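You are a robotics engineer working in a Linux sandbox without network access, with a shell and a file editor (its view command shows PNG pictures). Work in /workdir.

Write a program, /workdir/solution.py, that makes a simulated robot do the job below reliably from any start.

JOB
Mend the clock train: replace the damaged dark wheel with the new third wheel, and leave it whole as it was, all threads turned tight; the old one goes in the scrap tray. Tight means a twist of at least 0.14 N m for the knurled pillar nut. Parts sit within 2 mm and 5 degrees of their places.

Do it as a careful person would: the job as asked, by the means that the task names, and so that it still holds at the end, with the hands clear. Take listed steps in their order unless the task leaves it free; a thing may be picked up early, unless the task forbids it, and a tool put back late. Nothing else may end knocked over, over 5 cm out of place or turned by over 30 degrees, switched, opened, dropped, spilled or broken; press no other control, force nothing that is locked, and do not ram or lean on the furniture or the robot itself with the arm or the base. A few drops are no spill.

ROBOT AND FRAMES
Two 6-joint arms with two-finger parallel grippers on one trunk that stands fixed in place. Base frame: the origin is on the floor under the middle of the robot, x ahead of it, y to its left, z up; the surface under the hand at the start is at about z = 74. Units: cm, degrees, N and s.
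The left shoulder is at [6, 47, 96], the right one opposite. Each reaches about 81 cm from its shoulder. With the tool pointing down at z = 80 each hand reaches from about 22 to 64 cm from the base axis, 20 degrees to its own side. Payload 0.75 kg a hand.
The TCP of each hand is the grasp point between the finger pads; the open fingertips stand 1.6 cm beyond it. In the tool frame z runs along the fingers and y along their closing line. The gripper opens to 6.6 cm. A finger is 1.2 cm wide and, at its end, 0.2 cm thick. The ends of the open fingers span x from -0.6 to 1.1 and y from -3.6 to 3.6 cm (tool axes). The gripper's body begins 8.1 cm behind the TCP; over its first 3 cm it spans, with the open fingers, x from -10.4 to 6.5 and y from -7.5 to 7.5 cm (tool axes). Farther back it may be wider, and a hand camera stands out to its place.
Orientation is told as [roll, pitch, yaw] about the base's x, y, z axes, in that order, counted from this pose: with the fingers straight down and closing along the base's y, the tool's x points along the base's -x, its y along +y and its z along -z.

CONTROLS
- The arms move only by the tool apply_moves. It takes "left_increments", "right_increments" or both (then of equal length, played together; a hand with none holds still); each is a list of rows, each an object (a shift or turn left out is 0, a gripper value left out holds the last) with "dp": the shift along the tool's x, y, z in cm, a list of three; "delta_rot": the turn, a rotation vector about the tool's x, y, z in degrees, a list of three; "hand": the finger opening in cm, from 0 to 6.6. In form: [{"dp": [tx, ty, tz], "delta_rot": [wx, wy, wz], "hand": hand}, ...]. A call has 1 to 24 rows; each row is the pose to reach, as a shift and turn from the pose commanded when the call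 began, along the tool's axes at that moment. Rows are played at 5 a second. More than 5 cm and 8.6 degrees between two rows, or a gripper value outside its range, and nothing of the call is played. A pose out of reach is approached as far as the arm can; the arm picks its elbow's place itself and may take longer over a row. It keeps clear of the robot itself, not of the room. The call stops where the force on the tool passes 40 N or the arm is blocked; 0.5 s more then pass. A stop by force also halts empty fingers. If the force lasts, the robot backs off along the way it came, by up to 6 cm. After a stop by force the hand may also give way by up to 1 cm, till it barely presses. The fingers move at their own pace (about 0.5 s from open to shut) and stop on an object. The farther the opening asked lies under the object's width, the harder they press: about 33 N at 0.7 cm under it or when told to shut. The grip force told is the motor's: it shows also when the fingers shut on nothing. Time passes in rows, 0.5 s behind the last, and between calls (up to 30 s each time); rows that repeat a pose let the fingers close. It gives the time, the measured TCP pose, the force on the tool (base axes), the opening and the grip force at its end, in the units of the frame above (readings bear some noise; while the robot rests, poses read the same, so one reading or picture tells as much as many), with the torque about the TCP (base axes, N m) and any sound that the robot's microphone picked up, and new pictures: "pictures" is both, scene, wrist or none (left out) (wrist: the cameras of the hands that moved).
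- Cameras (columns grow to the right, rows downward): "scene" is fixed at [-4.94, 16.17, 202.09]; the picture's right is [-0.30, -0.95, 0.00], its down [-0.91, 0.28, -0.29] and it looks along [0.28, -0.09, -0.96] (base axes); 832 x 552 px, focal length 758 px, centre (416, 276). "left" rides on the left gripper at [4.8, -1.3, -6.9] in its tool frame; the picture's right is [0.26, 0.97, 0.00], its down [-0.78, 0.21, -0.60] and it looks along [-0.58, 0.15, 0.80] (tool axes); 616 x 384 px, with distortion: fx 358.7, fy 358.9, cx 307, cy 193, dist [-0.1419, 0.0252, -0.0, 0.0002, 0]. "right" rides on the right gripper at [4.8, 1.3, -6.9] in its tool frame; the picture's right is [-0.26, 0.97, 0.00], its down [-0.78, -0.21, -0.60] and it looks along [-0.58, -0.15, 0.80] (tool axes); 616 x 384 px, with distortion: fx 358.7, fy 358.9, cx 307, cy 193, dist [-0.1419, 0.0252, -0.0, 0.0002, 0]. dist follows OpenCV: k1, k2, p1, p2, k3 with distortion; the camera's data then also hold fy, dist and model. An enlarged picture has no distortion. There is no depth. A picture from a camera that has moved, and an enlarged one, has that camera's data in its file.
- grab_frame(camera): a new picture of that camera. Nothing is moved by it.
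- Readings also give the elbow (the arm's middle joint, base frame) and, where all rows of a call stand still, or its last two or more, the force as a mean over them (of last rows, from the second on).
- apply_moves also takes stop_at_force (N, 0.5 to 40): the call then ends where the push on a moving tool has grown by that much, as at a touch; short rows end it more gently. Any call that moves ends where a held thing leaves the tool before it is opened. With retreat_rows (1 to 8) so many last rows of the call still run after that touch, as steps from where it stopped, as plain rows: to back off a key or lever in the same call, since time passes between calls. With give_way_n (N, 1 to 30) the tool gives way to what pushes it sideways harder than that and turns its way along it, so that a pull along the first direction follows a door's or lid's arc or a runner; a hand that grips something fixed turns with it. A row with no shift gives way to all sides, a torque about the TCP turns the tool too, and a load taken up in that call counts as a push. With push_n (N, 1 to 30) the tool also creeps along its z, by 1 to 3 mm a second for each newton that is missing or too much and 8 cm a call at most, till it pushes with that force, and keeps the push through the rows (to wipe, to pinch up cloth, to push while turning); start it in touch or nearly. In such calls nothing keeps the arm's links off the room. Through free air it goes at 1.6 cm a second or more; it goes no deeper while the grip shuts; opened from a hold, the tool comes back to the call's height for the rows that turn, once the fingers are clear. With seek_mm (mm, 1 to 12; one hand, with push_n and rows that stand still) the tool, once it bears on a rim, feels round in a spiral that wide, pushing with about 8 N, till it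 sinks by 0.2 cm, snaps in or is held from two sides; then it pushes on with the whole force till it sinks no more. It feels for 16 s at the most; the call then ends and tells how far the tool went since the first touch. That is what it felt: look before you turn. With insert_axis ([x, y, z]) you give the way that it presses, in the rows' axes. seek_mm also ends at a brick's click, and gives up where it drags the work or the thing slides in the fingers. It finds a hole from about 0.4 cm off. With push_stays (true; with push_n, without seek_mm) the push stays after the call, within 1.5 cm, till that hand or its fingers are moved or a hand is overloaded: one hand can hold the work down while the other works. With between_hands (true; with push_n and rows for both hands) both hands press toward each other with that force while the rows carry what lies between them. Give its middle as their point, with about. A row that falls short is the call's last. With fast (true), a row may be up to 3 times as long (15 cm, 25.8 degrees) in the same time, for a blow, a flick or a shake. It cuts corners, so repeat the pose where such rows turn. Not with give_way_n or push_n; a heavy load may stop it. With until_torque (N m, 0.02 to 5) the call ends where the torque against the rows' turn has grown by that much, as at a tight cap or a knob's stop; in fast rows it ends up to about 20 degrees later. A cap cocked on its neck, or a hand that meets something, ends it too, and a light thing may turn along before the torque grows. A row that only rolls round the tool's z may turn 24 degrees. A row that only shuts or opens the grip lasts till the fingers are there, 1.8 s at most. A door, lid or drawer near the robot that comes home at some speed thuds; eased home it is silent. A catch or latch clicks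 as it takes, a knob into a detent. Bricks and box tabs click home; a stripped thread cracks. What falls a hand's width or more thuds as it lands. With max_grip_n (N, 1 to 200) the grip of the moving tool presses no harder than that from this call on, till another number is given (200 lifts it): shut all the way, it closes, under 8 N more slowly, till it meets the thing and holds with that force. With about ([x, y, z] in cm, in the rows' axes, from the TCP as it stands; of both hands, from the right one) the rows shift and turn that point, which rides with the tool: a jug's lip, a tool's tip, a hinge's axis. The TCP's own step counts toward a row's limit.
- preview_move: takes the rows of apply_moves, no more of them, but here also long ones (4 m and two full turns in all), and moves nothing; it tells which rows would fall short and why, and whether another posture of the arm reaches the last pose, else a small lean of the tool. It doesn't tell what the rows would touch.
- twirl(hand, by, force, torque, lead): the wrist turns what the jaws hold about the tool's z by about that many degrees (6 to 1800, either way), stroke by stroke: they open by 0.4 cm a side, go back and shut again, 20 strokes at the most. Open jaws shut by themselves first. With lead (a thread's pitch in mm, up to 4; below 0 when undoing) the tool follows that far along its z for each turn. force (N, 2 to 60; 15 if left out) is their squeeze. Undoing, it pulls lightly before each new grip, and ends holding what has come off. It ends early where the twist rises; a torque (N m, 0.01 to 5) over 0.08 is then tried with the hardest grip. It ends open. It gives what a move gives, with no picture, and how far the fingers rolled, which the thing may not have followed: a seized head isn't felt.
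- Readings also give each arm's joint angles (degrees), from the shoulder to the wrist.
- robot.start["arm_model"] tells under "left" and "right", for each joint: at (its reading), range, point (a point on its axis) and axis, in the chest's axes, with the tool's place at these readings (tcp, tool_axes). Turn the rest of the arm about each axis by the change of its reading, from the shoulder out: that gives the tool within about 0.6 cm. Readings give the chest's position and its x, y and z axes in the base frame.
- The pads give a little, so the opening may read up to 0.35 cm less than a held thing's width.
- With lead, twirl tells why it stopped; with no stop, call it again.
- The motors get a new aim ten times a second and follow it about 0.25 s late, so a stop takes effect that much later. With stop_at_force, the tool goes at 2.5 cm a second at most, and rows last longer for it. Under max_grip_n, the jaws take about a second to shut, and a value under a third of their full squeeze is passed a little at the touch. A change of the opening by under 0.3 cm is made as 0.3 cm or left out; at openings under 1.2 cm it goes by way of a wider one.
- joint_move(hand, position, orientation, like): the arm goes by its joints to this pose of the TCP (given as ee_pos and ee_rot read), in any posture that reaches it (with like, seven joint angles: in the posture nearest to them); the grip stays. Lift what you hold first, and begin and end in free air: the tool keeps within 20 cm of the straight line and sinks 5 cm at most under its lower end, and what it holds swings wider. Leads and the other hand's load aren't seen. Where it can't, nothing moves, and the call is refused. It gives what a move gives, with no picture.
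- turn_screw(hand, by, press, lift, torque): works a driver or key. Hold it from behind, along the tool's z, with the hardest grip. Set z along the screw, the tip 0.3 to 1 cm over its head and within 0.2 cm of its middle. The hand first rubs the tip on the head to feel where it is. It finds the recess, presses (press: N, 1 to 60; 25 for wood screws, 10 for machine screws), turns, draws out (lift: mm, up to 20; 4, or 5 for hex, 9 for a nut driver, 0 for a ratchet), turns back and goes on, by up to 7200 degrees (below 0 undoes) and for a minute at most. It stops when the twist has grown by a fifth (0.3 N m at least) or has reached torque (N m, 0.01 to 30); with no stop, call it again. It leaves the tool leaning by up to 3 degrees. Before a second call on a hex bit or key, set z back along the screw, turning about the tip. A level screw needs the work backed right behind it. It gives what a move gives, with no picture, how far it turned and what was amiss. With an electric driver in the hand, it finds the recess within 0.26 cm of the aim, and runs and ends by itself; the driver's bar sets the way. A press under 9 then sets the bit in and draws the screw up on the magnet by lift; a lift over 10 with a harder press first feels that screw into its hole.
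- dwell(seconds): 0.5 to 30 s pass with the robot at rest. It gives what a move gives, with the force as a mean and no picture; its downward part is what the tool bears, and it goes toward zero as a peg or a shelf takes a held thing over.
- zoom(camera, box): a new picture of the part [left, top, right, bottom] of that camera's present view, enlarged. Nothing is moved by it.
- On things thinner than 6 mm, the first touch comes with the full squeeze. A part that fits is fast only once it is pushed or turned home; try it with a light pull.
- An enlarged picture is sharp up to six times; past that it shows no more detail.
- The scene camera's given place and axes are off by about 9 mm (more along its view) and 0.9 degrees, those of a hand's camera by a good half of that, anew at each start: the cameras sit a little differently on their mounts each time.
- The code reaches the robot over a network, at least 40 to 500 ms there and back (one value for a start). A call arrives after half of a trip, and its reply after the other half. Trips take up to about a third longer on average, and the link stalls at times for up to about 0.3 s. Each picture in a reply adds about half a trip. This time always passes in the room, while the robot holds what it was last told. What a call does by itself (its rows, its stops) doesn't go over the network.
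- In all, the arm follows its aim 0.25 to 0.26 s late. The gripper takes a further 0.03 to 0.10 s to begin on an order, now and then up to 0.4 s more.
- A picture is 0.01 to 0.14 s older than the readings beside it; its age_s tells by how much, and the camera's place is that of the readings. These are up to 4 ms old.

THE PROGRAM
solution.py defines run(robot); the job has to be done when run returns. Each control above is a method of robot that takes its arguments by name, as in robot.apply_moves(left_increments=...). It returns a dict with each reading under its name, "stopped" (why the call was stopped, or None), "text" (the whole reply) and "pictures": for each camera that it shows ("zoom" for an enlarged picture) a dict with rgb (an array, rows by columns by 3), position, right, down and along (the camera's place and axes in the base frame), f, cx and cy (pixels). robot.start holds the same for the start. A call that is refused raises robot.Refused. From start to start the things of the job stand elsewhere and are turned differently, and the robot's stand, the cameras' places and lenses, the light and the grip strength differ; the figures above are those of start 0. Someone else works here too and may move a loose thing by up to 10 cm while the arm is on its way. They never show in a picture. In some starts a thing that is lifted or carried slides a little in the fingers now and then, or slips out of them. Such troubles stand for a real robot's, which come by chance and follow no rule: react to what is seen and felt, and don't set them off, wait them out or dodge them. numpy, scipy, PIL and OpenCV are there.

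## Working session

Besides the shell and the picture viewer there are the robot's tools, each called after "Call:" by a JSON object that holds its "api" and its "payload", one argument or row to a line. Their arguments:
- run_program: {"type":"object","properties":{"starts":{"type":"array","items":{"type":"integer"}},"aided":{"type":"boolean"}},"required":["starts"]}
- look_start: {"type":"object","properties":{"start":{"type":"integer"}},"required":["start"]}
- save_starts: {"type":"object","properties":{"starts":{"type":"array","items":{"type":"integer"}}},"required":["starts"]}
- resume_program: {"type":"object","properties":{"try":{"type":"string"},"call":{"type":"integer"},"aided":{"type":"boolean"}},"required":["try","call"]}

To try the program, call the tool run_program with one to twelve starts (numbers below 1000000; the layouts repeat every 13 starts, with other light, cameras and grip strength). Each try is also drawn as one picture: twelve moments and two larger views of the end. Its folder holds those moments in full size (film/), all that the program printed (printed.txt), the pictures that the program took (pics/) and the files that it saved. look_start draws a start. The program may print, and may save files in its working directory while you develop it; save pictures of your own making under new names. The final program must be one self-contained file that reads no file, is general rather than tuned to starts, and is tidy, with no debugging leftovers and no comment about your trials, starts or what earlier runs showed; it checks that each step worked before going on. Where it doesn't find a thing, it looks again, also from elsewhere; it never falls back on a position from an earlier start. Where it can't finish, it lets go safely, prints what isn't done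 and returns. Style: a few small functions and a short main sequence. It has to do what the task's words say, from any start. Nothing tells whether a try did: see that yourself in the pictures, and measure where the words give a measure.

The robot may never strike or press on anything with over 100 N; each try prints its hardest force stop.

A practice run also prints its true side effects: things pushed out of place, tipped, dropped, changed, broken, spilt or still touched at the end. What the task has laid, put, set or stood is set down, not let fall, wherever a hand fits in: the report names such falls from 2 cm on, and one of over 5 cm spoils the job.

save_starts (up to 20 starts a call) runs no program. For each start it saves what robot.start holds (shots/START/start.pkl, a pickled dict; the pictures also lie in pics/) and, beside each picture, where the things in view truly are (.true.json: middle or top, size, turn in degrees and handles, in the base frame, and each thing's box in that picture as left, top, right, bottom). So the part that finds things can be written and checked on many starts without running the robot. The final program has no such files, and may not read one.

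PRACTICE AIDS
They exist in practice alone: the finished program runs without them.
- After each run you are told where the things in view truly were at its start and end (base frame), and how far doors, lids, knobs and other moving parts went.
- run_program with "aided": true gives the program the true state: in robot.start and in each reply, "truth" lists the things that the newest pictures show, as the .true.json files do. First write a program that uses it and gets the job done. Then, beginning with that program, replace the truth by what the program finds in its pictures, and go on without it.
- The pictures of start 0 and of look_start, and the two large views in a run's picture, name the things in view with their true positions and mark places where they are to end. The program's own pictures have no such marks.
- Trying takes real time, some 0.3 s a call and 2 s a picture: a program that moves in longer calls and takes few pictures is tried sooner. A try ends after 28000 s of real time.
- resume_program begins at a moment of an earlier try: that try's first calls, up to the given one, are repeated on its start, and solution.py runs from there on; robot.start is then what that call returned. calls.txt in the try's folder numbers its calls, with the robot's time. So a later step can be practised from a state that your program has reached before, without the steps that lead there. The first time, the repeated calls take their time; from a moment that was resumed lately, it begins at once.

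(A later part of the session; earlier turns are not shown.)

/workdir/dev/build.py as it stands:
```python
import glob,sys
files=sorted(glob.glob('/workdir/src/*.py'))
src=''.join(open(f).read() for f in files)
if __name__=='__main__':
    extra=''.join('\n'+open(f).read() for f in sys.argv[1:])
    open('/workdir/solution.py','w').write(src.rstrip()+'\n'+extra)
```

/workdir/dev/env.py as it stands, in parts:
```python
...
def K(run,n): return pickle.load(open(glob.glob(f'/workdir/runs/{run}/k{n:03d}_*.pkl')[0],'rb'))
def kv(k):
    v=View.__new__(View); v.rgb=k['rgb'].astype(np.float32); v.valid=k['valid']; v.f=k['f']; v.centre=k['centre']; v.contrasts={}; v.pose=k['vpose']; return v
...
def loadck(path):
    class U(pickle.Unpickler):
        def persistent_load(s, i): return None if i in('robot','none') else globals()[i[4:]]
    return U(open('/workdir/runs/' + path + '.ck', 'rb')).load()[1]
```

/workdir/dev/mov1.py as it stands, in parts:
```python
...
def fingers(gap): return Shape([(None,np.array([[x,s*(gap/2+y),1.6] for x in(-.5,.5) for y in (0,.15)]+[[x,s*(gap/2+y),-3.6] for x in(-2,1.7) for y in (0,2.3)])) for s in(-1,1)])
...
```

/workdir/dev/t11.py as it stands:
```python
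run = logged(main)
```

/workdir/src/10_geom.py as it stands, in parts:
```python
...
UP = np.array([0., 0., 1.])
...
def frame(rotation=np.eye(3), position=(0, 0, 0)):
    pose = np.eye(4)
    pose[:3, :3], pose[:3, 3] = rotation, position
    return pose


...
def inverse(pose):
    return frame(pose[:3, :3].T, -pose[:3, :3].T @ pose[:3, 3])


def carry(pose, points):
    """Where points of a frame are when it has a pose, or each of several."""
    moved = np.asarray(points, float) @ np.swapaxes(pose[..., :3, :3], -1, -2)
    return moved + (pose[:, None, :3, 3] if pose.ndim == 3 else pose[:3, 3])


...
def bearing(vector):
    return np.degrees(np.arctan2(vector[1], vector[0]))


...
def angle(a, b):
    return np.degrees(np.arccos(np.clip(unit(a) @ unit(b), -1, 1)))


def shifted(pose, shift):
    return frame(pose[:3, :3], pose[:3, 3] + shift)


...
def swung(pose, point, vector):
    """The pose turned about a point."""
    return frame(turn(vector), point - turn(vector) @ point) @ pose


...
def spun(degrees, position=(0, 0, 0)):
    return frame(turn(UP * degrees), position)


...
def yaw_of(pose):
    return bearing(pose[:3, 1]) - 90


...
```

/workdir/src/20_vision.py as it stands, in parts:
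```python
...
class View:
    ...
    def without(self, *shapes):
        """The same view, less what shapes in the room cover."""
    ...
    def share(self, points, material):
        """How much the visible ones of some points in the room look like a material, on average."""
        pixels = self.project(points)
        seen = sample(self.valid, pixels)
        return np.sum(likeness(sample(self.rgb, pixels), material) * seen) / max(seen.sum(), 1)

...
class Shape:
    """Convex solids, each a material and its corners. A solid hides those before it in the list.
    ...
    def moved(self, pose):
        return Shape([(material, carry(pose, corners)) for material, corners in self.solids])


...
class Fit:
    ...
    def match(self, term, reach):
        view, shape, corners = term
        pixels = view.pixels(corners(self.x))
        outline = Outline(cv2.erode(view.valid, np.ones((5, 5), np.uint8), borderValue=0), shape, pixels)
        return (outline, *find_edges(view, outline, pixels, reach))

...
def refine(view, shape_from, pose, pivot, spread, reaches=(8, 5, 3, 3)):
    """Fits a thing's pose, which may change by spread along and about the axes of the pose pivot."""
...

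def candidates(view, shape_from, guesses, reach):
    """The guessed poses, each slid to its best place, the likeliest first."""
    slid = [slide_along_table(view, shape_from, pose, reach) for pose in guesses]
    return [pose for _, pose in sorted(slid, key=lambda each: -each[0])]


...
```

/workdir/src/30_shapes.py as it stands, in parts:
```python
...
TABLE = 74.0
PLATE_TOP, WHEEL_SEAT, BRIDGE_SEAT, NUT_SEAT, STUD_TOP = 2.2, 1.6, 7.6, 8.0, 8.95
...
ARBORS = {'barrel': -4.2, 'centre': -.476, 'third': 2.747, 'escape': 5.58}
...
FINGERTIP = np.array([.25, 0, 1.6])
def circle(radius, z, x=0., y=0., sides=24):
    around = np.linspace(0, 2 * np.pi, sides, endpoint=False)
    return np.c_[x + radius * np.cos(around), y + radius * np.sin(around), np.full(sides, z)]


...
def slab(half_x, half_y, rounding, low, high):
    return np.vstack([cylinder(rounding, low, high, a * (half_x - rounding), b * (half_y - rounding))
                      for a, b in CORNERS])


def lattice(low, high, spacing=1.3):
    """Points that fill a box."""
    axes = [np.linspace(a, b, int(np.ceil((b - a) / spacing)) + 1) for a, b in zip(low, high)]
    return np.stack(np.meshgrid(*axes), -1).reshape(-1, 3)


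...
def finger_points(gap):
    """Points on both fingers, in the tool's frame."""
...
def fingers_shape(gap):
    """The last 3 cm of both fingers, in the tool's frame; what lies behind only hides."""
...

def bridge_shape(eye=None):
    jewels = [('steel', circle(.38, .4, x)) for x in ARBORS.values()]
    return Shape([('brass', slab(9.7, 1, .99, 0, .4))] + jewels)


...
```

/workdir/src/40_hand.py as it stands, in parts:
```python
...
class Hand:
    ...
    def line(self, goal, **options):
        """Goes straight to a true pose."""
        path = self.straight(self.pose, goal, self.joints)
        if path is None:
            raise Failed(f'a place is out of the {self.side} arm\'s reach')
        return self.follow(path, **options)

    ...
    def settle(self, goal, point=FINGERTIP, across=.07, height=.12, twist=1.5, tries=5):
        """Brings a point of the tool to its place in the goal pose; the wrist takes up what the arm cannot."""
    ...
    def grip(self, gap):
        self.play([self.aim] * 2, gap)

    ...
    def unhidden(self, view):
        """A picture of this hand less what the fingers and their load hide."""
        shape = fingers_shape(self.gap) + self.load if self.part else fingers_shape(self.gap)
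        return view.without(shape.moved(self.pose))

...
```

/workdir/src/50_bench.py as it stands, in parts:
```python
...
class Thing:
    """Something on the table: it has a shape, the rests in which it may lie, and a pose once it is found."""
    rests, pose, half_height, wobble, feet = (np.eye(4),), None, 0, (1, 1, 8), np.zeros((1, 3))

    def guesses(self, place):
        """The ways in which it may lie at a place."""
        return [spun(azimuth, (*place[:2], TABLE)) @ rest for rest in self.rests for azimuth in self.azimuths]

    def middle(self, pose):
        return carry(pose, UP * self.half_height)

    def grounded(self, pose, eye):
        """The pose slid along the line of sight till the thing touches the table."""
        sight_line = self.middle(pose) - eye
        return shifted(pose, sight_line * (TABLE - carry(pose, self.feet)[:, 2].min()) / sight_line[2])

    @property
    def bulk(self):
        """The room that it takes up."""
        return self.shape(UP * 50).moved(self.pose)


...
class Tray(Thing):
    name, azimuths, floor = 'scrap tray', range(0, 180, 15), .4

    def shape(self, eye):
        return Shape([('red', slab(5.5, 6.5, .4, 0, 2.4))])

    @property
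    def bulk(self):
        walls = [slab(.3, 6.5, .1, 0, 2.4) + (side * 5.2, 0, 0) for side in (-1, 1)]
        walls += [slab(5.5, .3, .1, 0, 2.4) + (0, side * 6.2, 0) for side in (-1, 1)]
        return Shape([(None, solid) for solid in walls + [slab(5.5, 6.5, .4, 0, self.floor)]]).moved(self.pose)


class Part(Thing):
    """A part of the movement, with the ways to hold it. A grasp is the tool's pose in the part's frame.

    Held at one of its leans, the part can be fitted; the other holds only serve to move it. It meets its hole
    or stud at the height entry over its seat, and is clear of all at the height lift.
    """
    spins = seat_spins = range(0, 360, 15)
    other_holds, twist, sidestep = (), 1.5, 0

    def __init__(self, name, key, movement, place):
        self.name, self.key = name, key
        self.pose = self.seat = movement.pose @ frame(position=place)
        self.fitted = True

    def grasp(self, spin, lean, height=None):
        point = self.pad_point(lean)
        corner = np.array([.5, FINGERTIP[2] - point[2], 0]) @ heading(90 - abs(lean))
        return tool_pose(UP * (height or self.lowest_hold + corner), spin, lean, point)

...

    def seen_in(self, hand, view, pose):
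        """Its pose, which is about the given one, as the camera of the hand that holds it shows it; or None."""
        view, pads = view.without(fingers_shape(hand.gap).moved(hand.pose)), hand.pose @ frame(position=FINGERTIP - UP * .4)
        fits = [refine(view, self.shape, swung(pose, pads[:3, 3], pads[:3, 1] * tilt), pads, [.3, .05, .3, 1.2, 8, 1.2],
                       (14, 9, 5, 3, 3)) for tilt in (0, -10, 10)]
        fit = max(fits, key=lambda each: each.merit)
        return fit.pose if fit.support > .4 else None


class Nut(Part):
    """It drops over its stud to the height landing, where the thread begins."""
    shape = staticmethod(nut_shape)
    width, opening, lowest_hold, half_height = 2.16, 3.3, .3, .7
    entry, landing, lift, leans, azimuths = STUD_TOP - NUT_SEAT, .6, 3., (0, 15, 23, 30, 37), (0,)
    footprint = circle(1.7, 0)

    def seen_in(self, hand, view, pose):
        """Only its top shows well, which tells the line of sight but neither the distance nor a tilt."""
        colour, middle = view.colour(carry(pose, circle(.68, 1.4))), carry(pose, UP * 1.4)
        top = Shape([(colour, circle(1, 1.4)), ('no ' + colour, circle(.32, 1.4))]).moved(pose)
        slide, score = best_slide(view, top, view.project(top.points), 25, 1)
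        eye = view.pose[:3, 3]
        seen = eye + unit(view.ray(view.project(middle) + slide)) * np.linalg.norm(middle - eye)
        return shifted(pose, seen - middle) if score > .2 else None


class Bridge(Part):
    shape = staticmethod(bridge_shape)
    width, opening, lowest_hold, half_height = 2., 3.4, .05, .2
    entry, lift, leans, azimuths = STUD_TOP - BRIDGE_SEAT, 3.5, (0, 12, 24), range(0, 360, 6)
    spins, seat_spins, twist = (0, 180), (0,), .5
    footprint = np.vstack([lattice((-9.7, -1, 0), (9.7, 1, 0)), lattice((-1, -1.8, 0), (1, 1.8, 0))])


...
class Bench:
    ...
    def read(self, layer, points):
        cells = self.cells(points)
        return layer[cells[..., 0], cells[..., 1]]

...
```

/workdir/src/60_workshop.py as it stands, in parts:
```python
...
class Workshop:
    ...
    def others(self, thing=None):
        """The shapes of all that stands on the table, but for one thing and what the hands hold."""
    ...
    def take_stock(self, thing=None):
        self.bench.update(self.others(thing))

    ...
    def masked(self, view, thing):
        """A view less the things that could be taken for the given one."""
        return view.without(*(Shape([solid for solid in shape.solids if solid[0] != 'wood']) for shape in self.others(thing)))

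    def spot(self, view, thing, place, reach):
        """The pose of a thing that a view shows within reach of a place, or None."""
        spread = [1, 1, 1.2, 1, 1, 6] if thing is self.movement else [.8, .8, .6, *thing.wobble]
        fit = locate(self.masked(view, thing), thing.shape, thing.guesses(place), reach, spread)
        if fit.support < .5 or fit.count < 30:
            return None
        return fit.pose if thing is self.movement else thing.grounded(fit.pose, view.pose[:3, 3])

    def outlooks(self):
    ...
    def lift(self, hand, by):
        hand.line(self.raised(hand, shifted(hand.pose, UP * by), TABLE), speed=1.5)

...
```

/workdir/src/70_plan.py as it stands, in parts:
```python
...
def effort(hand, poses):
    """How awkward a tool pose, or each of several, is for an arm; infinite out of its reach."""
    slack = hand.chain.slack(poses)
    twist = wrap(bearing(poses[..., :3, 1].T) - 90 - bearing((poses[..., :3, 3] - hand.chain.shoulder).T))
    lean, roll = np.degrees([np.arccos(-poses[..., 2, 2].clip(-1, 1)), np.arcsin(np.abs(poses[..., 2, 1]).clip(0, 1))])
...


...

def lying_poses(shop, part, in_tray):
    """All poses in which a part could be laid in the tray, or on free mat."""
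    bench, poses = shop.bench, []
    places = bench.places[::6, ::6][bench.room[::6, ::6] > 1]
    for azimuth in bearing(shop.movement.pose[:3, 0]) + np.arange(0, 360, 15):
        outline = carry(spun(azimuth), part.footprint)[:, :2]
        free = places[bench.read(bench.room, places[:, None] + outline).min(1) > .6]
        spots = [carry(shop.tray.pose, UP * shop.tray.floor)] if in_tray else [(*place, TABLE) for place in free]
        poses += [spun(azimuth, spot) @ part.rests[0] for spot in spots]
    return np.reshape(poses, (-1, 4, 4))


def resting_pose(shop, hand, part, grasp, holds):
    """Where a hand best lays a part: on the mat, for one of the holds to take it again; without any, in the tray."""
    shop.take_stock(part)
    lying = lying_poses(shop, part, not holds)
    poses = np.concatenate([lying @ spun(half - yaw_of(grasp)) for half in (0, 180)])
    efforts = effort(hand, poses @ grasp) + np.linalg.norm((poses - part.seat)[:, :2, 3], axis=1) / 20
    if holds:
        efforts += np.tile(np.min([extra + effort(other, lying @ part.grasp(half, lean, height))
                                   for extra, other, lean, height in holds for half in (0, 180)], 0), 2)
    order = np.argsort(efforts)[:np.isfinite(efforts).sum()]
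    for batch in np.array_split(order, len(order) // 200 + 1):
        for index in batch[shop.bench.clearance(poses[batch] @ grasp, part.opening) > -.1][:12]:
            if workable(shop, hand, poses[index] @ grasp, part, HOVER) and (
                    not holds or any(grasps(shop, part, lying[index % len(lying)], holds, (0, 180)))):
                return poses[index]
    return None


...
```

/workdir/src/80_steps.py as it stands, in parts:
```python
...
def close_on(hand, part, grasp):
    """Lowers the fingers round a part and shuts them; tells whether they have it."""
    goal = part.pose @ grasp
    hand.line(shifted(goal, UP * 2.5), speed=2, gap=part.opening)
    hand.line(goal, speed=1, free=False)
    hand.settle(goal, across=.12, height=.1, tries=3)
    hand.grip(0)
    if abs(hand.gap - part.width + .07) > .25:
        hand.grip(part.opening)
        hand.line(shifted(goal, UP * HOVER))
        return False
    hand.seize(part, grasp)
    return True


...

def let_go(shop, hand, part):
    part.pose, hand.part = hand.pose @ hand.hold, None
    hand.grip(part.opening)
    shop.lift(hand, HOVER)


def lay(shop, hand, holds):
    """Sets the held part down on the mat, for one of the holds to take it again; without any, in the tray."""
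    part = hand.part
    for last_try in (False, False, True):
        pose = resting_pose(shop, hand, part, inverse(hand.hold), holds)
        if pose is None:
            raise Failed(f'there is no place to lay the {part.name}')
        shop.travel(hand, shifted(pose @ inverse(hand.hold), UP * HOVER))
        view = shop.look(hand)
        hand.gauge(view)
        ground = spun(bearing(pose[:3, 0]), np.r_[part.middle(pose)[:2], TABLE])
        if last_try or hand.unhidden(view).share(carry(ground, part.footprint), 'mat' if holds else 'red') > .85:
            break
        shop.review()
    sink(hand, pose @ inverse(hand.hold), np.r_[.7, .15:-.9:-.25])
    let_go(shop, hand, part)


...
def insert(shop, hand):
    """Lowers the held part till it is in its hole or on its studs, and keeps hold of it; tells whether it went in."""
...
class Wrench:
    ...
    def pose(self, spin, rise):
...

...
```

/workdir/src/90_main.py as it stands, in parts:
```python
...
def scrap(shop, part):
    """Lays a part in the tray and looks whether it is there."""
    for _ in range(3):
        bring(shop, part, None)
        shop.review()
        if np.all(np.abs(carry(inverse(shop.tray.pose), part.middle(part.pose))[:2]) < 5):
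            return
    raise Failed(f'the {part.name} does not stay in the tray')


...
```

View /tmp/a.png

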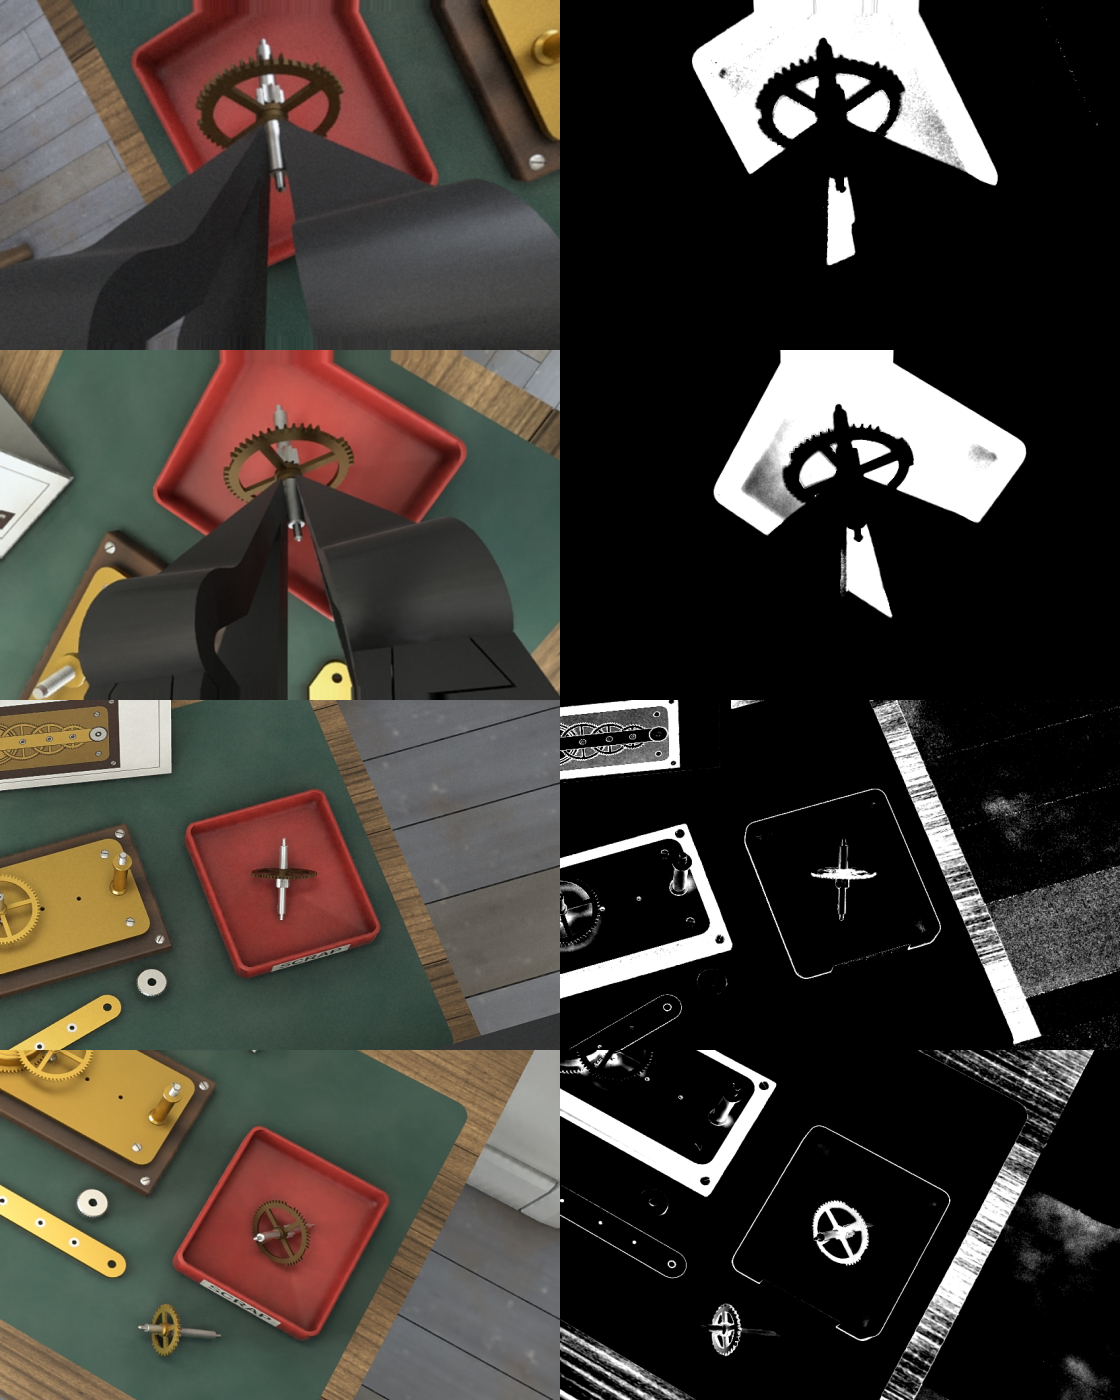

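```bash
cd /workdir && python3 - <<'E'
import re
def sub(path,a,b):
    s=open(path).read(); assert s.count(a)==1,(path,a,s.count(a)); open(path,'w').write(s.replace(a,b))
p='src/30_shapes.py'
sub(p,'''def bridge_shape(eye=None):
    jewels = [('steel', circle(.38, .4, x)) for x in ARBORS.values()]
    return Shape([('brass', slab(9.7, 1, .99, 0, .4))] + jewels)
''','''def jewels_shape(eye=None):
    return Shape([('steel', circle(.38, .4, x)) for x in ARBORS.values()])


def bridge_shape(eye=None):
    return Shape([('brass', slab(9.7, 1, .99, 0, .4))]) + jewels_shape()
''')
p='src/50_bench.py'
sub(p,'''    def grounded(self, pose, eye):
        """The pose slid along the line of sight till the thing touches the table."""
        sight_line = self.middle(pose) - eye
        return shifted(pose, sight_line * (TABLE - carry(pose, self.feet)[:, 2].min()) / sight_line[2])
''','''    def grounded(self, pose, eye, ground):
        """The pose slid along the line of sight till the thing touches the ground."""
        sight_line = self.middle(pose) - eye
        return shifted(pose, sight_line * (ground - carry(pose, self.feet)[:, 2].min()) / sight_line[2])
''')
sub(p,'''    name, azimuths, floor = 'scrap tray', range(0, 180, 15), .4

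    def shape(self, eye):
        return Shape([('red', slab(5.5, 6.5, .4, 0, 2.4))])
''','''    name, azimuths, floor = 'scrap tray', range(0, 180, 15), .4
    footprint = lattice((-4.5, -5.5, floor), (4.5, 5.5, floor))

    def shape(self, eye):
        return Shape([('red', slab(5.5, 6.5, .4, 0, 2.4))])

    def holds(self, place):
        return np.all(np.abs(carry(inverse(self.pose), place)[:2]) < (5, 6))
''')
sub(p,"return Shape([(None, solid) for solid in walls","return Shape([('red', solid) for solid in walls")
sub(p,'''    or stud at the height entry over its seat, and is clear of all at the height lift.
    """
    spins = seat_spins = range(0, 360, 15)
    other_holds, twist, sidestep = (), 1.5, 0
''','''    or stud at the height entry over its seat, and is clear of all at the height lift. The fingers dig so much
    deeper than the grasp, if nothing is in their way.
    """
    spins = seat_spins = range(0, 360, 15)
    other_holds, twist, sidestep, dig = (), 1.5, 0, 0
''')
sub(p,'''    def seen_in(self, hand, view, pose):
        """Its pose, which is about the given one, as the camera of the hand that holds it shows it; or None."""
        view, pads = view.without(fingers_shape(hand.gap).moved(hand.pose)), hand.pose @ frame(position=FINGERTIP - UP * .4)
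        fits = [refine(view, self.shape, swung(pose, pads[:3, 3], pads[:3, 1] * tilt), pads, [.3, .05, .3, 1.2, 8, 1.2],
                       (14, 9, 5, 3, 3)) for tilt in (0, -10, 10)]
        fit = max(fits, key=lambda each: each.merit)
        return fit.pose if fit.support > .4 else None
''','''    def seen_in(self, hand, view, pose):
        """Its pose, which is about the given one, as the camera of the hand that holds it shows it; or None."""
        view = view.without(fingers_shape(hand.gap).moved(hand.pose))
        return between_pads(view, self.shape, pose, hand.pose, (0, -10, 10))
''')
sub(p,'''    entry, lift, leans, azimuths = STUD_TOP - BRIDGE_SEAT, 3.5, (0, 12, 24), range(0, 360, 6)
    spins, seat_spins, twist = (0, 180), (0,), .5
    footprint = np.vstack([lattice((-9.7, -1, 0), (9.7, 1, 0)), lattice((-1, -1.8, 0), (1, 1.8, 0))])
''','''    entry, lift, leans, azimuths = STUD_TOP - BRIDGE_SEAT, 4.5, (0, 12, 24), range(0, 360, 6)
    spins, seat_spins, twist, dig = (0, 180), (0,), .5, .4
    footprint = np.vstack([lattice((-9.7, -1, 0), (9.7, 1, 0)), lattice((-1, -1.8, 0), (1, 1.8, 0))])

    def seen_in(self, hand, view, pose):
        """Its edges are lost against the brass behind it, but its jewels always show between the fingers."""
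        return between_pads(view, jewels_shape, pose, hand.pose, (0, -4, 4, -8, 8, -13, 13, -18, 18))
''')
p='src/20_vision.py'
sub(p,'''def candidates(view''','''def between_pads(view, shape_from, pose, tool, tilts):
    """The pose of a held thing, which may have slid and tilted between the pads, or None."""
    pads = tool @ frame(position=FINGERTIP - UP * .4)
    fits = [refine(view, shape_from, swung(pose, pads[:3, 3], pads[:3, 1] * tilt), pads, [.3, .05, .3, 1.2, 8, 1.2],
                   (14, 9, 5, 3, 3)) for tilt in tilts]
    fit = max(fits, key=lambda each: each.merit)
    return fit.pose if fit.support > .4 else None


def candidates(view''')
p='src/60_workshop.py'
sub(p,'''        return view.without(*(Shape([solid for solid in shape.solids if solid[0] != 'wood']) for shape in self.others(thing)))
''','''        solids = [solid for shape in self.others(thing) for solid in shape.solids if solid[0] not in ('wood', 'red')]
        return view.without(Shape(solids)) if solids else view
''')
sub(p,'''        return fit.pose if thing is self.movement else thing.grounded(fit.pose, view.pose[:3, 3])
''','''        if thing is self.movement:
            return fit.pose
        in_tray = thing is not self.tray and self.tray.holds(thing.middle(fit.pose))
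        return thing.grounded(fit.pose, view.pose[:3, 3], TABLE + in_tray * self.tray.floor)
''')
p='src/70_plan.py'
sub(p,'''    poses = np.concatenate([lying @ spun(half - yaw_of(grasp)) for half in (0, 180)])
''','''    poses = np.concatenate([lying @ spun(half - yaw_of(grasp)) for half in (0, 180)])
    fingertips = carry(poses @ grasp, finger_points(part.opening))[..., 2].min(1)
    poses[:, 2, 3] += np.clip(TABLE - fingertips, 0, 1)
''')
p='src/80_steps.py'
sub(p,'''    hand.settle(goal, across=.12, height=.1, tries=3)
    hand.grip(0)
''','''    hand.settle(goal, across=.12, height=.1, tries=3)
    if part.dig:
        hand.line(shifted(goal, -UP * part.dig), speed=.2, free=False)
    hand.grip(0)
''')
sub(p,'''        ground = spun(bearing(pose[:3, 0]), np.r_[part.middle(pose)[:2], TABLE])
        if last_try or hand.unhidden(view).share(carry(ground, part.footprint), 'mat' if holds else 'red') > .85:
            break
''','''        if last_try or place_is_free(shop, hand.unhidden(view), part, pose):
            break
''')
sub(p,'''def lay(shop, hand, holds):''','''def place_is_free(shop, view, part, pose):
    """Whether a view shows the tray, or bare mat, where a part is to lie."""
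    place = part.middle(pose)
    if shop.tray.holds(place):
        return view.share(carry(shop.tray.pose, shop.tray.footprint), 'red') > .8
    return view.share(carry(spun(bearing(pose[:3, 0]), (*place[:2], TABLE)), part.footprint), 'mat') > .85


def lay(shop, hand, holds):''')
p='src/90_main.py'
sub(p,"if np.all(np.abs(carry(inverse(shop.tray.pose), part.middle(part.pose))[:2]) < 5):","if shop.tray.holds(part.middle(part.pose)):")
E
cat > /tmp/a.py <<'E'
exec(open('/workdir/dev/env.py').read())
for run,n,m,t in (('023_start0',20,40,21),('023_start2',41,61,42)):
    w=loadck(run+'/take_out3'); part=w.parts[4]
    k=K(run,n); v=kv(k); h=[h for h in w.hands if h.side==k['side']][0]
    load=part.shape(carry(inverse(k['hold']),k['mount'][:3,3])).moved(k['hold'])
    vv=v.without((fingers_shape(k['gap'])+load).moved(k['pose']))
    print(vv.share(carry(w.tray.pose,w.tray.footprint),'red'),[round(float(vv.share(carry(shifted(w.tray.pose,np.array(d)),w.tray.footprint),'red')),2) for d in ((2,0,0),(-2,0,0),(0,2,0),(0,-2,0),(4,0,0),(-4,0,0),(0,4,0),(0,-4,0))])
    k=K(run,m); part.fitted=False; part.pose=None
    p=w.spot(kv(k),part,k['place'],2); print(None if p is None else (part.middle(p),angle(p[:3,2],UP)))
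E
python3 /tmp/a.py; cat dev/fake.py
```

```text
0.9757227464155718 [0.96, 0.95, 0.75, 0.81, 0.93, 0.92, 0.62, 0.67]
(array([ 34.96, -17.44,  76.22]), np.float64(60.8491450652397))
0.8967223013600996 [0.93, 0.98, 0.94, 0.97, 0.62, 0.69, 0.59, 0.82]
(array([ 35.18, -23.78,  76.25]), np.float64(62.20587057681736))
"""Offline run of the whole program on a kinematic fake robot (no pictures)."""
exec(open('/workdir/dev/env.py').read())
import traceback,os
DEV=[a for a in sys.argv[1:] if not a.isdigit()]; sys.argv=[a for a in sys.argv if a not in DEV]
if DEV:
    os.chdir('/tmp'); exec(open('/workdir/dev/t_common.py').read()+open('/workdir/dev/'+DEV[0]+'.py').read()); keep=lambda *a,**k:0; checkpoint=lambda *a:None; Count0=Count; Count=lambda r:r.w.robot
class Fake:
    class Refused(Exception): pass
    def __init__(s): s.t=0; s.n=0; s.start={'time':0}
    def grab_frame(s,camera): return {'text':'time'}
    def reply(s,h,gap,stopped=None,F=0,T=0):
        P=h.chain.forward(h.q)[0]; p=h.side+'_'
        return {'text':'time','time':round(s.t,1),p+'ee_pos':P[:3,3],p+'ee_rot':Rotation.from_matrix(P[:3,:3]@TOOL_DOWN).as_euler('xyz',degrees=True),p+'finger_gap':gap,p+'grasp_force':0,p+'wrist_force':[0,0,F],p+'ft_torque':[0,0,T],p+'joint angles':np.insert(h.q,2,0),'stopped':stopped}
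    def joint_move(s,hand,position,orientation,like):
        h=[h for h in s.w.hands if h.side==hand][0]; s.t+=1; s.n+=1; T=h.torque[2]
        h.q=h.chain.solve(frame(Rotation.from_euler('xyz',orientation,degrees=True).as_matrix()@TOOL_DOWN,position),h.joints); return s.reply(h,h.gap)
    def apply_moves(s,left_increments=None,right_increments=None,fast=False,until_torque=None,push_n=None,seek_mm=None,insert_axis=None):
        if seek_mm:
            h=s.w.busy; P=h.pose@h.hold; h.q=h.joints_for(shifted(h.pose,h.part.seat[:3,3]+UP*.6-P[:3,3]),h.joints); s.t+=10; h.part.u=6.1
            return s.reply(h,h.gap,'sank')
        rows=left_increments or right_increments; h=[h for h in s.w.hands if h.side==('left' if left_increments else 'right')][0]
        A=h.chain.forward(h.aim)[0]; q=h.aim; s.t+=.2*len(rows)+.7; s.n+=1; prev=np.eye(4); y0=yaw_of(h.pose); dy=0
        for r in rows:
            S=frame(turn(r['delta_rot']),r['dp']); d=difference(S,prev); prev=S
            assert np.linalg.norm(d[:3])<(15 if fast else 5) and np.linalg.norm(d[3:])<(25.8 if fast else 8.6),d
            q=h.chain.solve(A@S,q); assert q is not None
            y1=yaw_of(h.pose_at(q)); dy+=wrap(y1-y0); y0=y1
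        h.q=q; gap=rows[-1].get('hand',h.gap); tip=carry(h.pose_at(q),FINGERTIP); T=0; stop=None
        if 'hand' in rows[-1]:
            near=min(s.w.parts,key=lambda p:np.linalg.norm(p.middle(p.pose)-tip)+9*(p.name=='new wheel' and s.w.parts[4].fitted)) if s.w.parts else None
            nuts=[p for p in s.w.parts[:2] if np.linalg.norm(p.middle(p.seat)-tip)<2]
            if nuts and nuts[0].fitted or nuts and h.part is None: near=nuts[0]
            gap=max(gap,near.width-.07) if near else gap
            if nuts and gap<2.2:
                n=nuts[0]; n.u=min(max(getattr(n,'u',0)+dy/360,0),6.1)
                if n.u==0 and dy<0: T=.31; stop='torque' if until_torque else None
        elif h.part is None and 2<gap<2.2:
            n=[p for p in s.w.parts[:2] if np.linalg.norm(p.middle(p.seat)-tip)<3]
            if n and n[0].u<6.1: h.q=h.joints
        F=0
        if h.part and h.part.name!='x':
            P=h.pose_at(q)@h.hold; low=carry(P,h.part.feet)[:,2].min()
            if low<74.0: F=6
            if isinstance(h.part,Nut) and not h.part.fitted and np.linalg.norm((P-h.part.seat)[:2,3])<1:
                top=1.0 if np.linalg.norm((P-h.part.seat)[:2,3])>.1 else .65; r=P[2,3]-h.part.seat[2,3]
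                if r<top: F=6; h.q=h.joints_for(shifted(h.pose_at(q),UP*(top-r)),q)
        return s.reply(h,gap,stop,F,T)
Hand.picture=lambda h: type('V',(),dict(share=lambda *a:1))(); Hand.sight=lambda *a:True; Hand.gauge=lambda *a:True; Hand.unhidden=lambda h,v:v; Hand.note_lag=lambda *a:None
Workshop.spot=lambda w,v,t,p,r:t.pose; Workshop.review=lambda w:w.park(); Workshop.survey=lambda w:None
def load(s):
    r=('014' if s==2 else '015')+f'_start{s}'; w,new=loadck(r+'/found'); m=w.movement
    w.bench=Bench(kv(K(r,6 if s==9 else 5)),m.pose); w.parts=[]
    w.tray.pose=spun(bearing(w.tray.pose[:3,0]),(*w.tray.pose[:2,3],74))
    def search(w,t): return t.grounded(new.pose,t.middle(new.pose)+UP*100)
    Workshop.search=search; f=Fake(); f.w=w; w.robot=Count0(f) if DEV else f
    for h in w.hands: h.robot=w.robot; h.lag*=0; h.aim=h.q=h.joints; h.home=tool_pose(h.chain.shoulder+(38,0,13),0,0)
    return w,f
W=Workshop; P0=persist
def persist(w,step,p):
    t=f.t; P0(w,step,p); out.append(f'{w.busy.side[0] if w.busy else "-"}{f.t-t:.0f}')
for s in [int(a) for a in sys.argv[1:]] or range(13):
    Workshop=W; w,f=load(s); Workshop=lambda r:w; out=[]; t=time.time()
    try: run(f)
    except Exception: traceback.print_exc(limit=-4)
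    print(s,'sim %.0f calls %d cpu %.0f'%(f.t,f.n,time.time()-t),*out,flush=True)
```

```bash
cd /workdir && cat runs/0{15,16,18,20,22,23}*/log.txt runs/0{15,16,18,20}*/printed.txt 2>/dev/null | grep "  spot" | python3 -c "
import sys,re,collections
D=collections.defaultdict(list)
for l in sys.stdin:
    m=re.match(r'\s+spot k\d+ (.*?) (True|False) .*sup (\S+) n (\d+)',l)
    if m: D[m[1].split()[-1],m[2]].append((float(m[3]),int(m[4])))
for k,v in sorted(D.items()):
    v=sorted(set(v),reverse=k[1]=='False'); print(k,len(v),v[:9], 'minN',sorted(x[1] for x in v)[:5] if k[1]=='True' else '')
"; python3 dev/fake.py t11 0 2 5 8 11 12
```

```text
('bridge', 'False') 26 [(0.36, 96), (0.34, 92), (0.34, 27), (0.33, 89), (0.31, 83), (0.31, 82), (0.29, 81), (0.28, 78), (0.27, 73)] minN 
('bridge', 'True') 4 [(0.6, 36), (1.0, 212), (1.0, 265), (1.0, 271)] minN [36, 212, 265, 271]
('movement', 'False') 1 [(0.13, 126)] minN 
('movement', 'True') 24 [(0.59, 510), (0.61, 301), (0.63, 572), (0.63, 577), (0.64, 579), (0.64, 580), (0.66, 563), (0.67, 594), (0.67, 599)] minN [301, 510, 517, 524, 563]
('nut', 'False') 10 [(0.24, 7), (0.21, 7), (0.2, 9), (0.2, 8), (0.18, 7), (0.17, 8), (0.17, 6), (0.13, 5), (0.11, 5)] minN 
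('nut', 'True') 30 [(0.65, 31), (0.67, 32), (0.69, 34), (0.7, 33), (0.71, 35), (0.73, 35), (0.79, 38), (0.8, 51), (0.8, 55)] minN [31, 32, 33, 34, 35]
('tray', 'True') 22 [(0.79, 189), (0.79, 200), (0.81, 193), (0.81, 196), (0.81, 197), (0.81, 198), (0.81, 204), (0.81, 205), (0.81, 206)] minN [177, 189, 193, 194, 194]
('wheel', 'False') 38 [(0.49, 27), (0.38, 30), (0.34, 24), (0.34, 22), (0.33, 25), (0.31, 40), (0.31, 39), (0.31, 25), (0.3, 42)] minN 
('wheel', 'True') 37 [(0.6, 81), (0.66, 89), (0.68, 91), (0.68, 107), (0.73, 83), (0.73, 84), (0.74, 84), (0.75, 117), (0.77, 119)] minN [81, 83, 84, 84, 89]
CRASH

0 sim 0 calls 0 cpu 0
CRASH

2 sim 0 calls 0 cpu 0
CRASH

5 sim 0 calls 0 cpu 0
CRASH

8 sim 0 calls 0 cpu 0
CRASH

11 sim 0 calls 0 cpu 0
CRASH

12 sim 0 calls 0 cpu 0
```

```bash
cd /workdir && python3 - <<'E'
def sub(path,a,b):
    s=open(path).read(); assert s.count(a)==1,(path,a,s.count(a)); open(path,'w').write(s.replace(a,b))
sub('dev/fake.py',"t.middle(new.pose)+UP*100)","t.middle(new.pose)+UP*100,TABLE)")
sub('src/60_workshop.py',"fit.count < 30:","fit.count < thing.least_edges:")
sub('src/50_bench.py',"    rests, pose, half_height, wobble, feet = (np.eye(4),), None, 0, (1, 1, 8), np.zeros((1, 3))\n","    rests, pose, half_height, wobble, feet, least_edges = (np.eye(4),), None, 0, (1, 1, 8), np.zeros((1, 3)), 50\n")
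sub('src/50_bench.py',"    width, opening, lowest_hold, half_height = 2.16, 3.3, .3, .7\n","    width, opening, lowest_hold, half_height, least_edges = 2.16, 3.3, .3, .7, 20\n")
E
cat > dev/sub.py <<'E'
def sub(path,a,b):
    path='/workdir/'+path; s=open(path).read(); assert s.count(a)==1,(path,a,s.count(a)); open(path,'w').write(s.replace(a,b))
E
(python3 dev/fake.py t11 0 1 2 3 & python3 dev/fake.py 4 5 6 7 & python3 dev/fake.py 8 9 10 & python3 dev/fake.py 11 12; wait) 2>&1 | grep -v '^$'; nproc
```

```text
Stopped: the train bridge cannot be taken from where it is. Not done: fit the train bridge, fit the second pillar nut, fit the first pillar nut.
8 sim 368 calls 172 cpu 22 r121 r80 r22 r23 -29 r57 r29
4 sim 569 calls 240 cpu 36 l81 r85 l27 l24 -37 l27 l33 l30 r108 l109
11 sim 580 calls 242 cpu 39 l81 r85 l28 l24 -36 l32 r33 l36 r109 l109
0 sim 603 calls 252 cpu 42 l81 r86 l28 l24 -36 r55 l37 l31 r109 l109
Stopped: the train bridge cannot be taken from where it is. Not done: fit the train bridge, fit the second pillar nut, fit the first pillar nut.
9 sim 347 calls 159 cpu 25 r122 r80 r22 r21 -30 r37 r28
5 sim 560 calls 237 cpu 40 l82 r86 r22 r24 -31 l27 r37 r30 r103 l110
1 sim 569 calls 237 cpu 37 l81 r86 l28 l21 -34 r29 l33 l30 r109 l109
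12 sim 581 calls 248 cpu 40 l81 r86 l27 l21 -34 l47 l29 l30 r109 l109
10 sim 664 calls 309 cpu 35 r130 r80 r21 r21 -30 r60 r29 r30 r103 r156
2 sim 701 calls 333 cpu 16 r146 r80 r21 r21 -30 r68 r29 r31 r102 r168
6 sim 581 calls 241 cpu 20 l81 r86 l28 r30 -32 r29 r32 l36 r109 l109
Stopped: the train bridge cannot be taken from where it is. Not done: fit the train bridge, fit the second pillar nut, fit the first pillar nut.
7 sim 340 calls 158 cpu 10 r120 r80 r22 r21 -28 r35 r28
3 sim 634 calls 295 cpu 14 r131 r80 r22 r21 -30 r29 r29 r30 r103 r155
2
```

```bash
cd /workdir && python3 - <<'E'
exec(open('dev/sub.py').read())
sub('src/50_bench.py','''    def grounded(self, pose, eye, ground):
        """The pose slid along the line of sight till the thing touches the ground."""
        sight_line = self.middle(pose) - eye
        return shifted(pose, sight_line * (ground - carry(pose, self.feet)[:, 2].min()) / sight_line[2])

''','')
sub('src/60_workshop.py','''        if thing is self.movement:
            return fit.pose
        in_tray = thing is not self.tray and self.tray.holds(thing.middle(fit.pose))
        return thing.grounded(fit.pose, view.pose[:3, 3], TABLE + in_tray * self.tray.floor)
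''','''        sight_line = thing.middle(fit.pose) - view.pose[:3, 3]
        return fit.pose if thing is self.movement else self.grounded(thing, fit.pose, sight_line)

    def grounded(self, thing, pose, way):
        """The pose slid along a line till the thing rests on the table or in the tray."""
        ground = TABLE + self.tray.floor * (thing is not self.tray and self.tray.holds(thing.middle(pose)))
        return shifted(pose, way * (ground - carry(pose, thing.feet)[:, 2].min()) / way[2])
''')
sub('src/80_steps.py','''def let_go(shop, hand, part):
    part.pose, hand.part = hand.pose @ hand.hold, None
    hand.grip(part.opening)
''','''def let_go(shop, hand, part, pose):
    part.pose, hand.part = pose, None
    hand.grip(part.opening)
''')
sub('src/80_steps.py','''    let_go(shop, hand, part)


def bring''','''    let_go(shop, hand, part, shop.grounded(part, pose, UP))


def bring''')
sub('src/80_steps.py','''            let_go(shop, hand, part)
            part.pose, part.fitted = part.seat, True
''','''            let_go(shop, hand, part, part.seat)
            part.fitted = True
''')
sub('src/70_plan.py','''        efforts += np.tile(np.min([extra + effort(other, lying @ part.grasp(half, lean, height))
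                                   for extra, other, lean, height in holds for half in (0, 180)], 0), 2)
''','''        room = shop.bench.read(shop.bench.room, carry(poses, part.footprint)).min(1)
        efforts += .4 / room.clip(.5, 4) + np.tile(np.min([extra + effort(other, lying @ part.grasp(half, lean, height))
                                                           for extra, other, lean, height in holds for half in (0, 180)], 0), 2)
''')
sub('dev/fake.py',"t.grounded(new.pose,t.middle(new.pose)+UP*100,TABLE)","w.grounded(t,new.pose,UP)")
E
grep -n "footprint" src/*.py | cut -c1-170
```

```text
src/50_bench.py:34:    footprint = lattice((-4.5, -5.5, floor), (4.5, 5.5, floor))
src/50_bench.py:87:    footprint = circle(1.7, 0)
src/50_bench.py:104:    footprint = np.vstack([lattice((-9.7, -1, 0), (9.7, 1, 0)), lattice((-1, -1.8, 0), (1, 1.8, 0))])
src/50_bench.py:115:    footprint = np.vstack([lattice((-3, -.8, 0), (3, .8, 0)), lattice((-1, -2.5, 0), (1.8, 2.5, 0))])
src/70_plan.py:79:        outline = carry(spun(azimuth), part.footprint)[:, :2]
src/70_plan.py:95:        room = shop.bench.read(shop.bench.room, carry(poses, part.footprint)).min(1)
src/80_steps.py:74:        return view.share(carry(shop.tray.pose, shop.tray.footprint), 'red') > .8
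src/80_steps.py:75:    return view.share(carry(spun(bearing(pose[:3, 0]), (*place[:2], TABLE)), part.footprint), 'mat') > .85
```

```bash
cd /workdir && python3 - <<'E'
exec(open('dev/sub.py').read())
s=open('src/70_plan.py').read()
a=s.index('def lying_poses'); b=s.index('    order = np.argsort(efforts)[:np.isfinite')
s=s[:a]+'''def lying_poses(shop, part, in_tray):
    """All poses in which a part could be laid in the tray, or on free mat; and the room that each leaves around it."""
    bench, poses, rooms = shop.bench, [], []
    free = np.insert(bench.places[::6, ::6][bench.room[::6, ::6] > 1], 2, TABLE, axis=1)
    places = carry(shop.tray.pose, [UP * shop.tray.floor]) if in_tray else free
    for azimuth in bearing(shop.movement.pose[:3, 0]) + np.arange(0, 360, 15):
        room = bench.read(bench.room, places[:, None] + carry(spun(azimuth), part.footprint)).min(1) + in_tray
        poses += [spun(azimuth, place) @ part.rests[0] for place in places[room > .6]]
        rooms += list(room[room > .6])
    return np.reshape(poses, (-1, 4, 4)), np.array(rooms)


def resting_pose(shop, hand, part, grasp, holds):
    """Where a hand best lays a part: on the mat, for one of the holds to take it again; without any, in the tray."""
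    shop.take_stock(part)
    lying, rooms = lying_poses(shop, part, not holds)
    drawbacks = .4 / rooms.clip(0, 4) + np.linalg.norm((lying - part.seat)[:, :2, 3], axis=1) / 20
    if holds:
        drawbacks += np.min([extra + effort(other, lying @ part.grasp(half, lean, height))
                             for extra, other, lean, height in holds for half in (0, 180)], 0)
    poses = np.concatenate([lying @ spun(half - yaw_of(grasp)) for half in (0, 180)])
    fingertips = carry(poses @ grasp, finger_points(part.opening))[..., 2].min(1)
    poses[:, 2, 3] += np.clip(TABLE - fingertips, 0, 1)
    efforts = effort(hand, poses @ grasp) + np.tile(drawbacks, 2)
'''+s[b:]
open('src/70_plan.py','w').write(s)
E
(python3 dev/fake.py t11 0 1 2 3 4 5 6 & python3 dev/fake.py 7 8 9 10 11 12; wait) 2>&1 | grep -v '^$'
```

```text
7 sim 625 calls 278 cpu 15 r120 r80 r22 r21 -29 r35 r29 r31 r103 r151
0 sim 602 calls 253 cpu 18 l81 r86 l28 l25 -36 l55 l34 l32 r109 l109
8 sim 644 calls 290 cpu 14 r121 r80 r22 r24 -29 r55 r30 r31 r102 r146
1 sim 569 calls 237 cpu 16 l81 r86 l28 l21 -34 r29 l33 l30 r109 l109
9 sim 621 calls 273 cpu 15 r122 r80 r23 r21 -30 r37 r28 r31 r103 r142
2 sim 688 calls 331 cpu 14 r145 r80 r21 r21 -30 r56 r28 r31 r102 r168
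10 sim 665 calls 309 cpu 14 r130 r80 r22 r21 -30 r60 r28 r31 r103 r156
3 sim 633 calls 295 cpu 13 r131 r80 r21 r21 -30 r29 r29 r30 r103 r155
11 sim 581 calls 241 cpu 18 l81 r86 l28 l24 -35 l32 r33 l36 r109 l109
4 sim 569 calls 240 cpu 16 l81 r85 l27 l24 -37 l27 l33 l30 r108 l109
12 sim 584 calls 248 cpu 18 l81 r86 l28 l22 -34 l47 l29 l32 r109 l109
5 sim 560 calls 237 cpu 17 l82 r86 r22 r24 -31 l27 r37 r30 r103 l110
6 sim 562 calls 236 cpu 19 l81 r86 r22 l31 -35 r29 r28 r31 r103 l109
```

```bash
cd /workdir && python3 dev/build.py dev/t_common.py dev/t11.py
```

```text
(no output)
```

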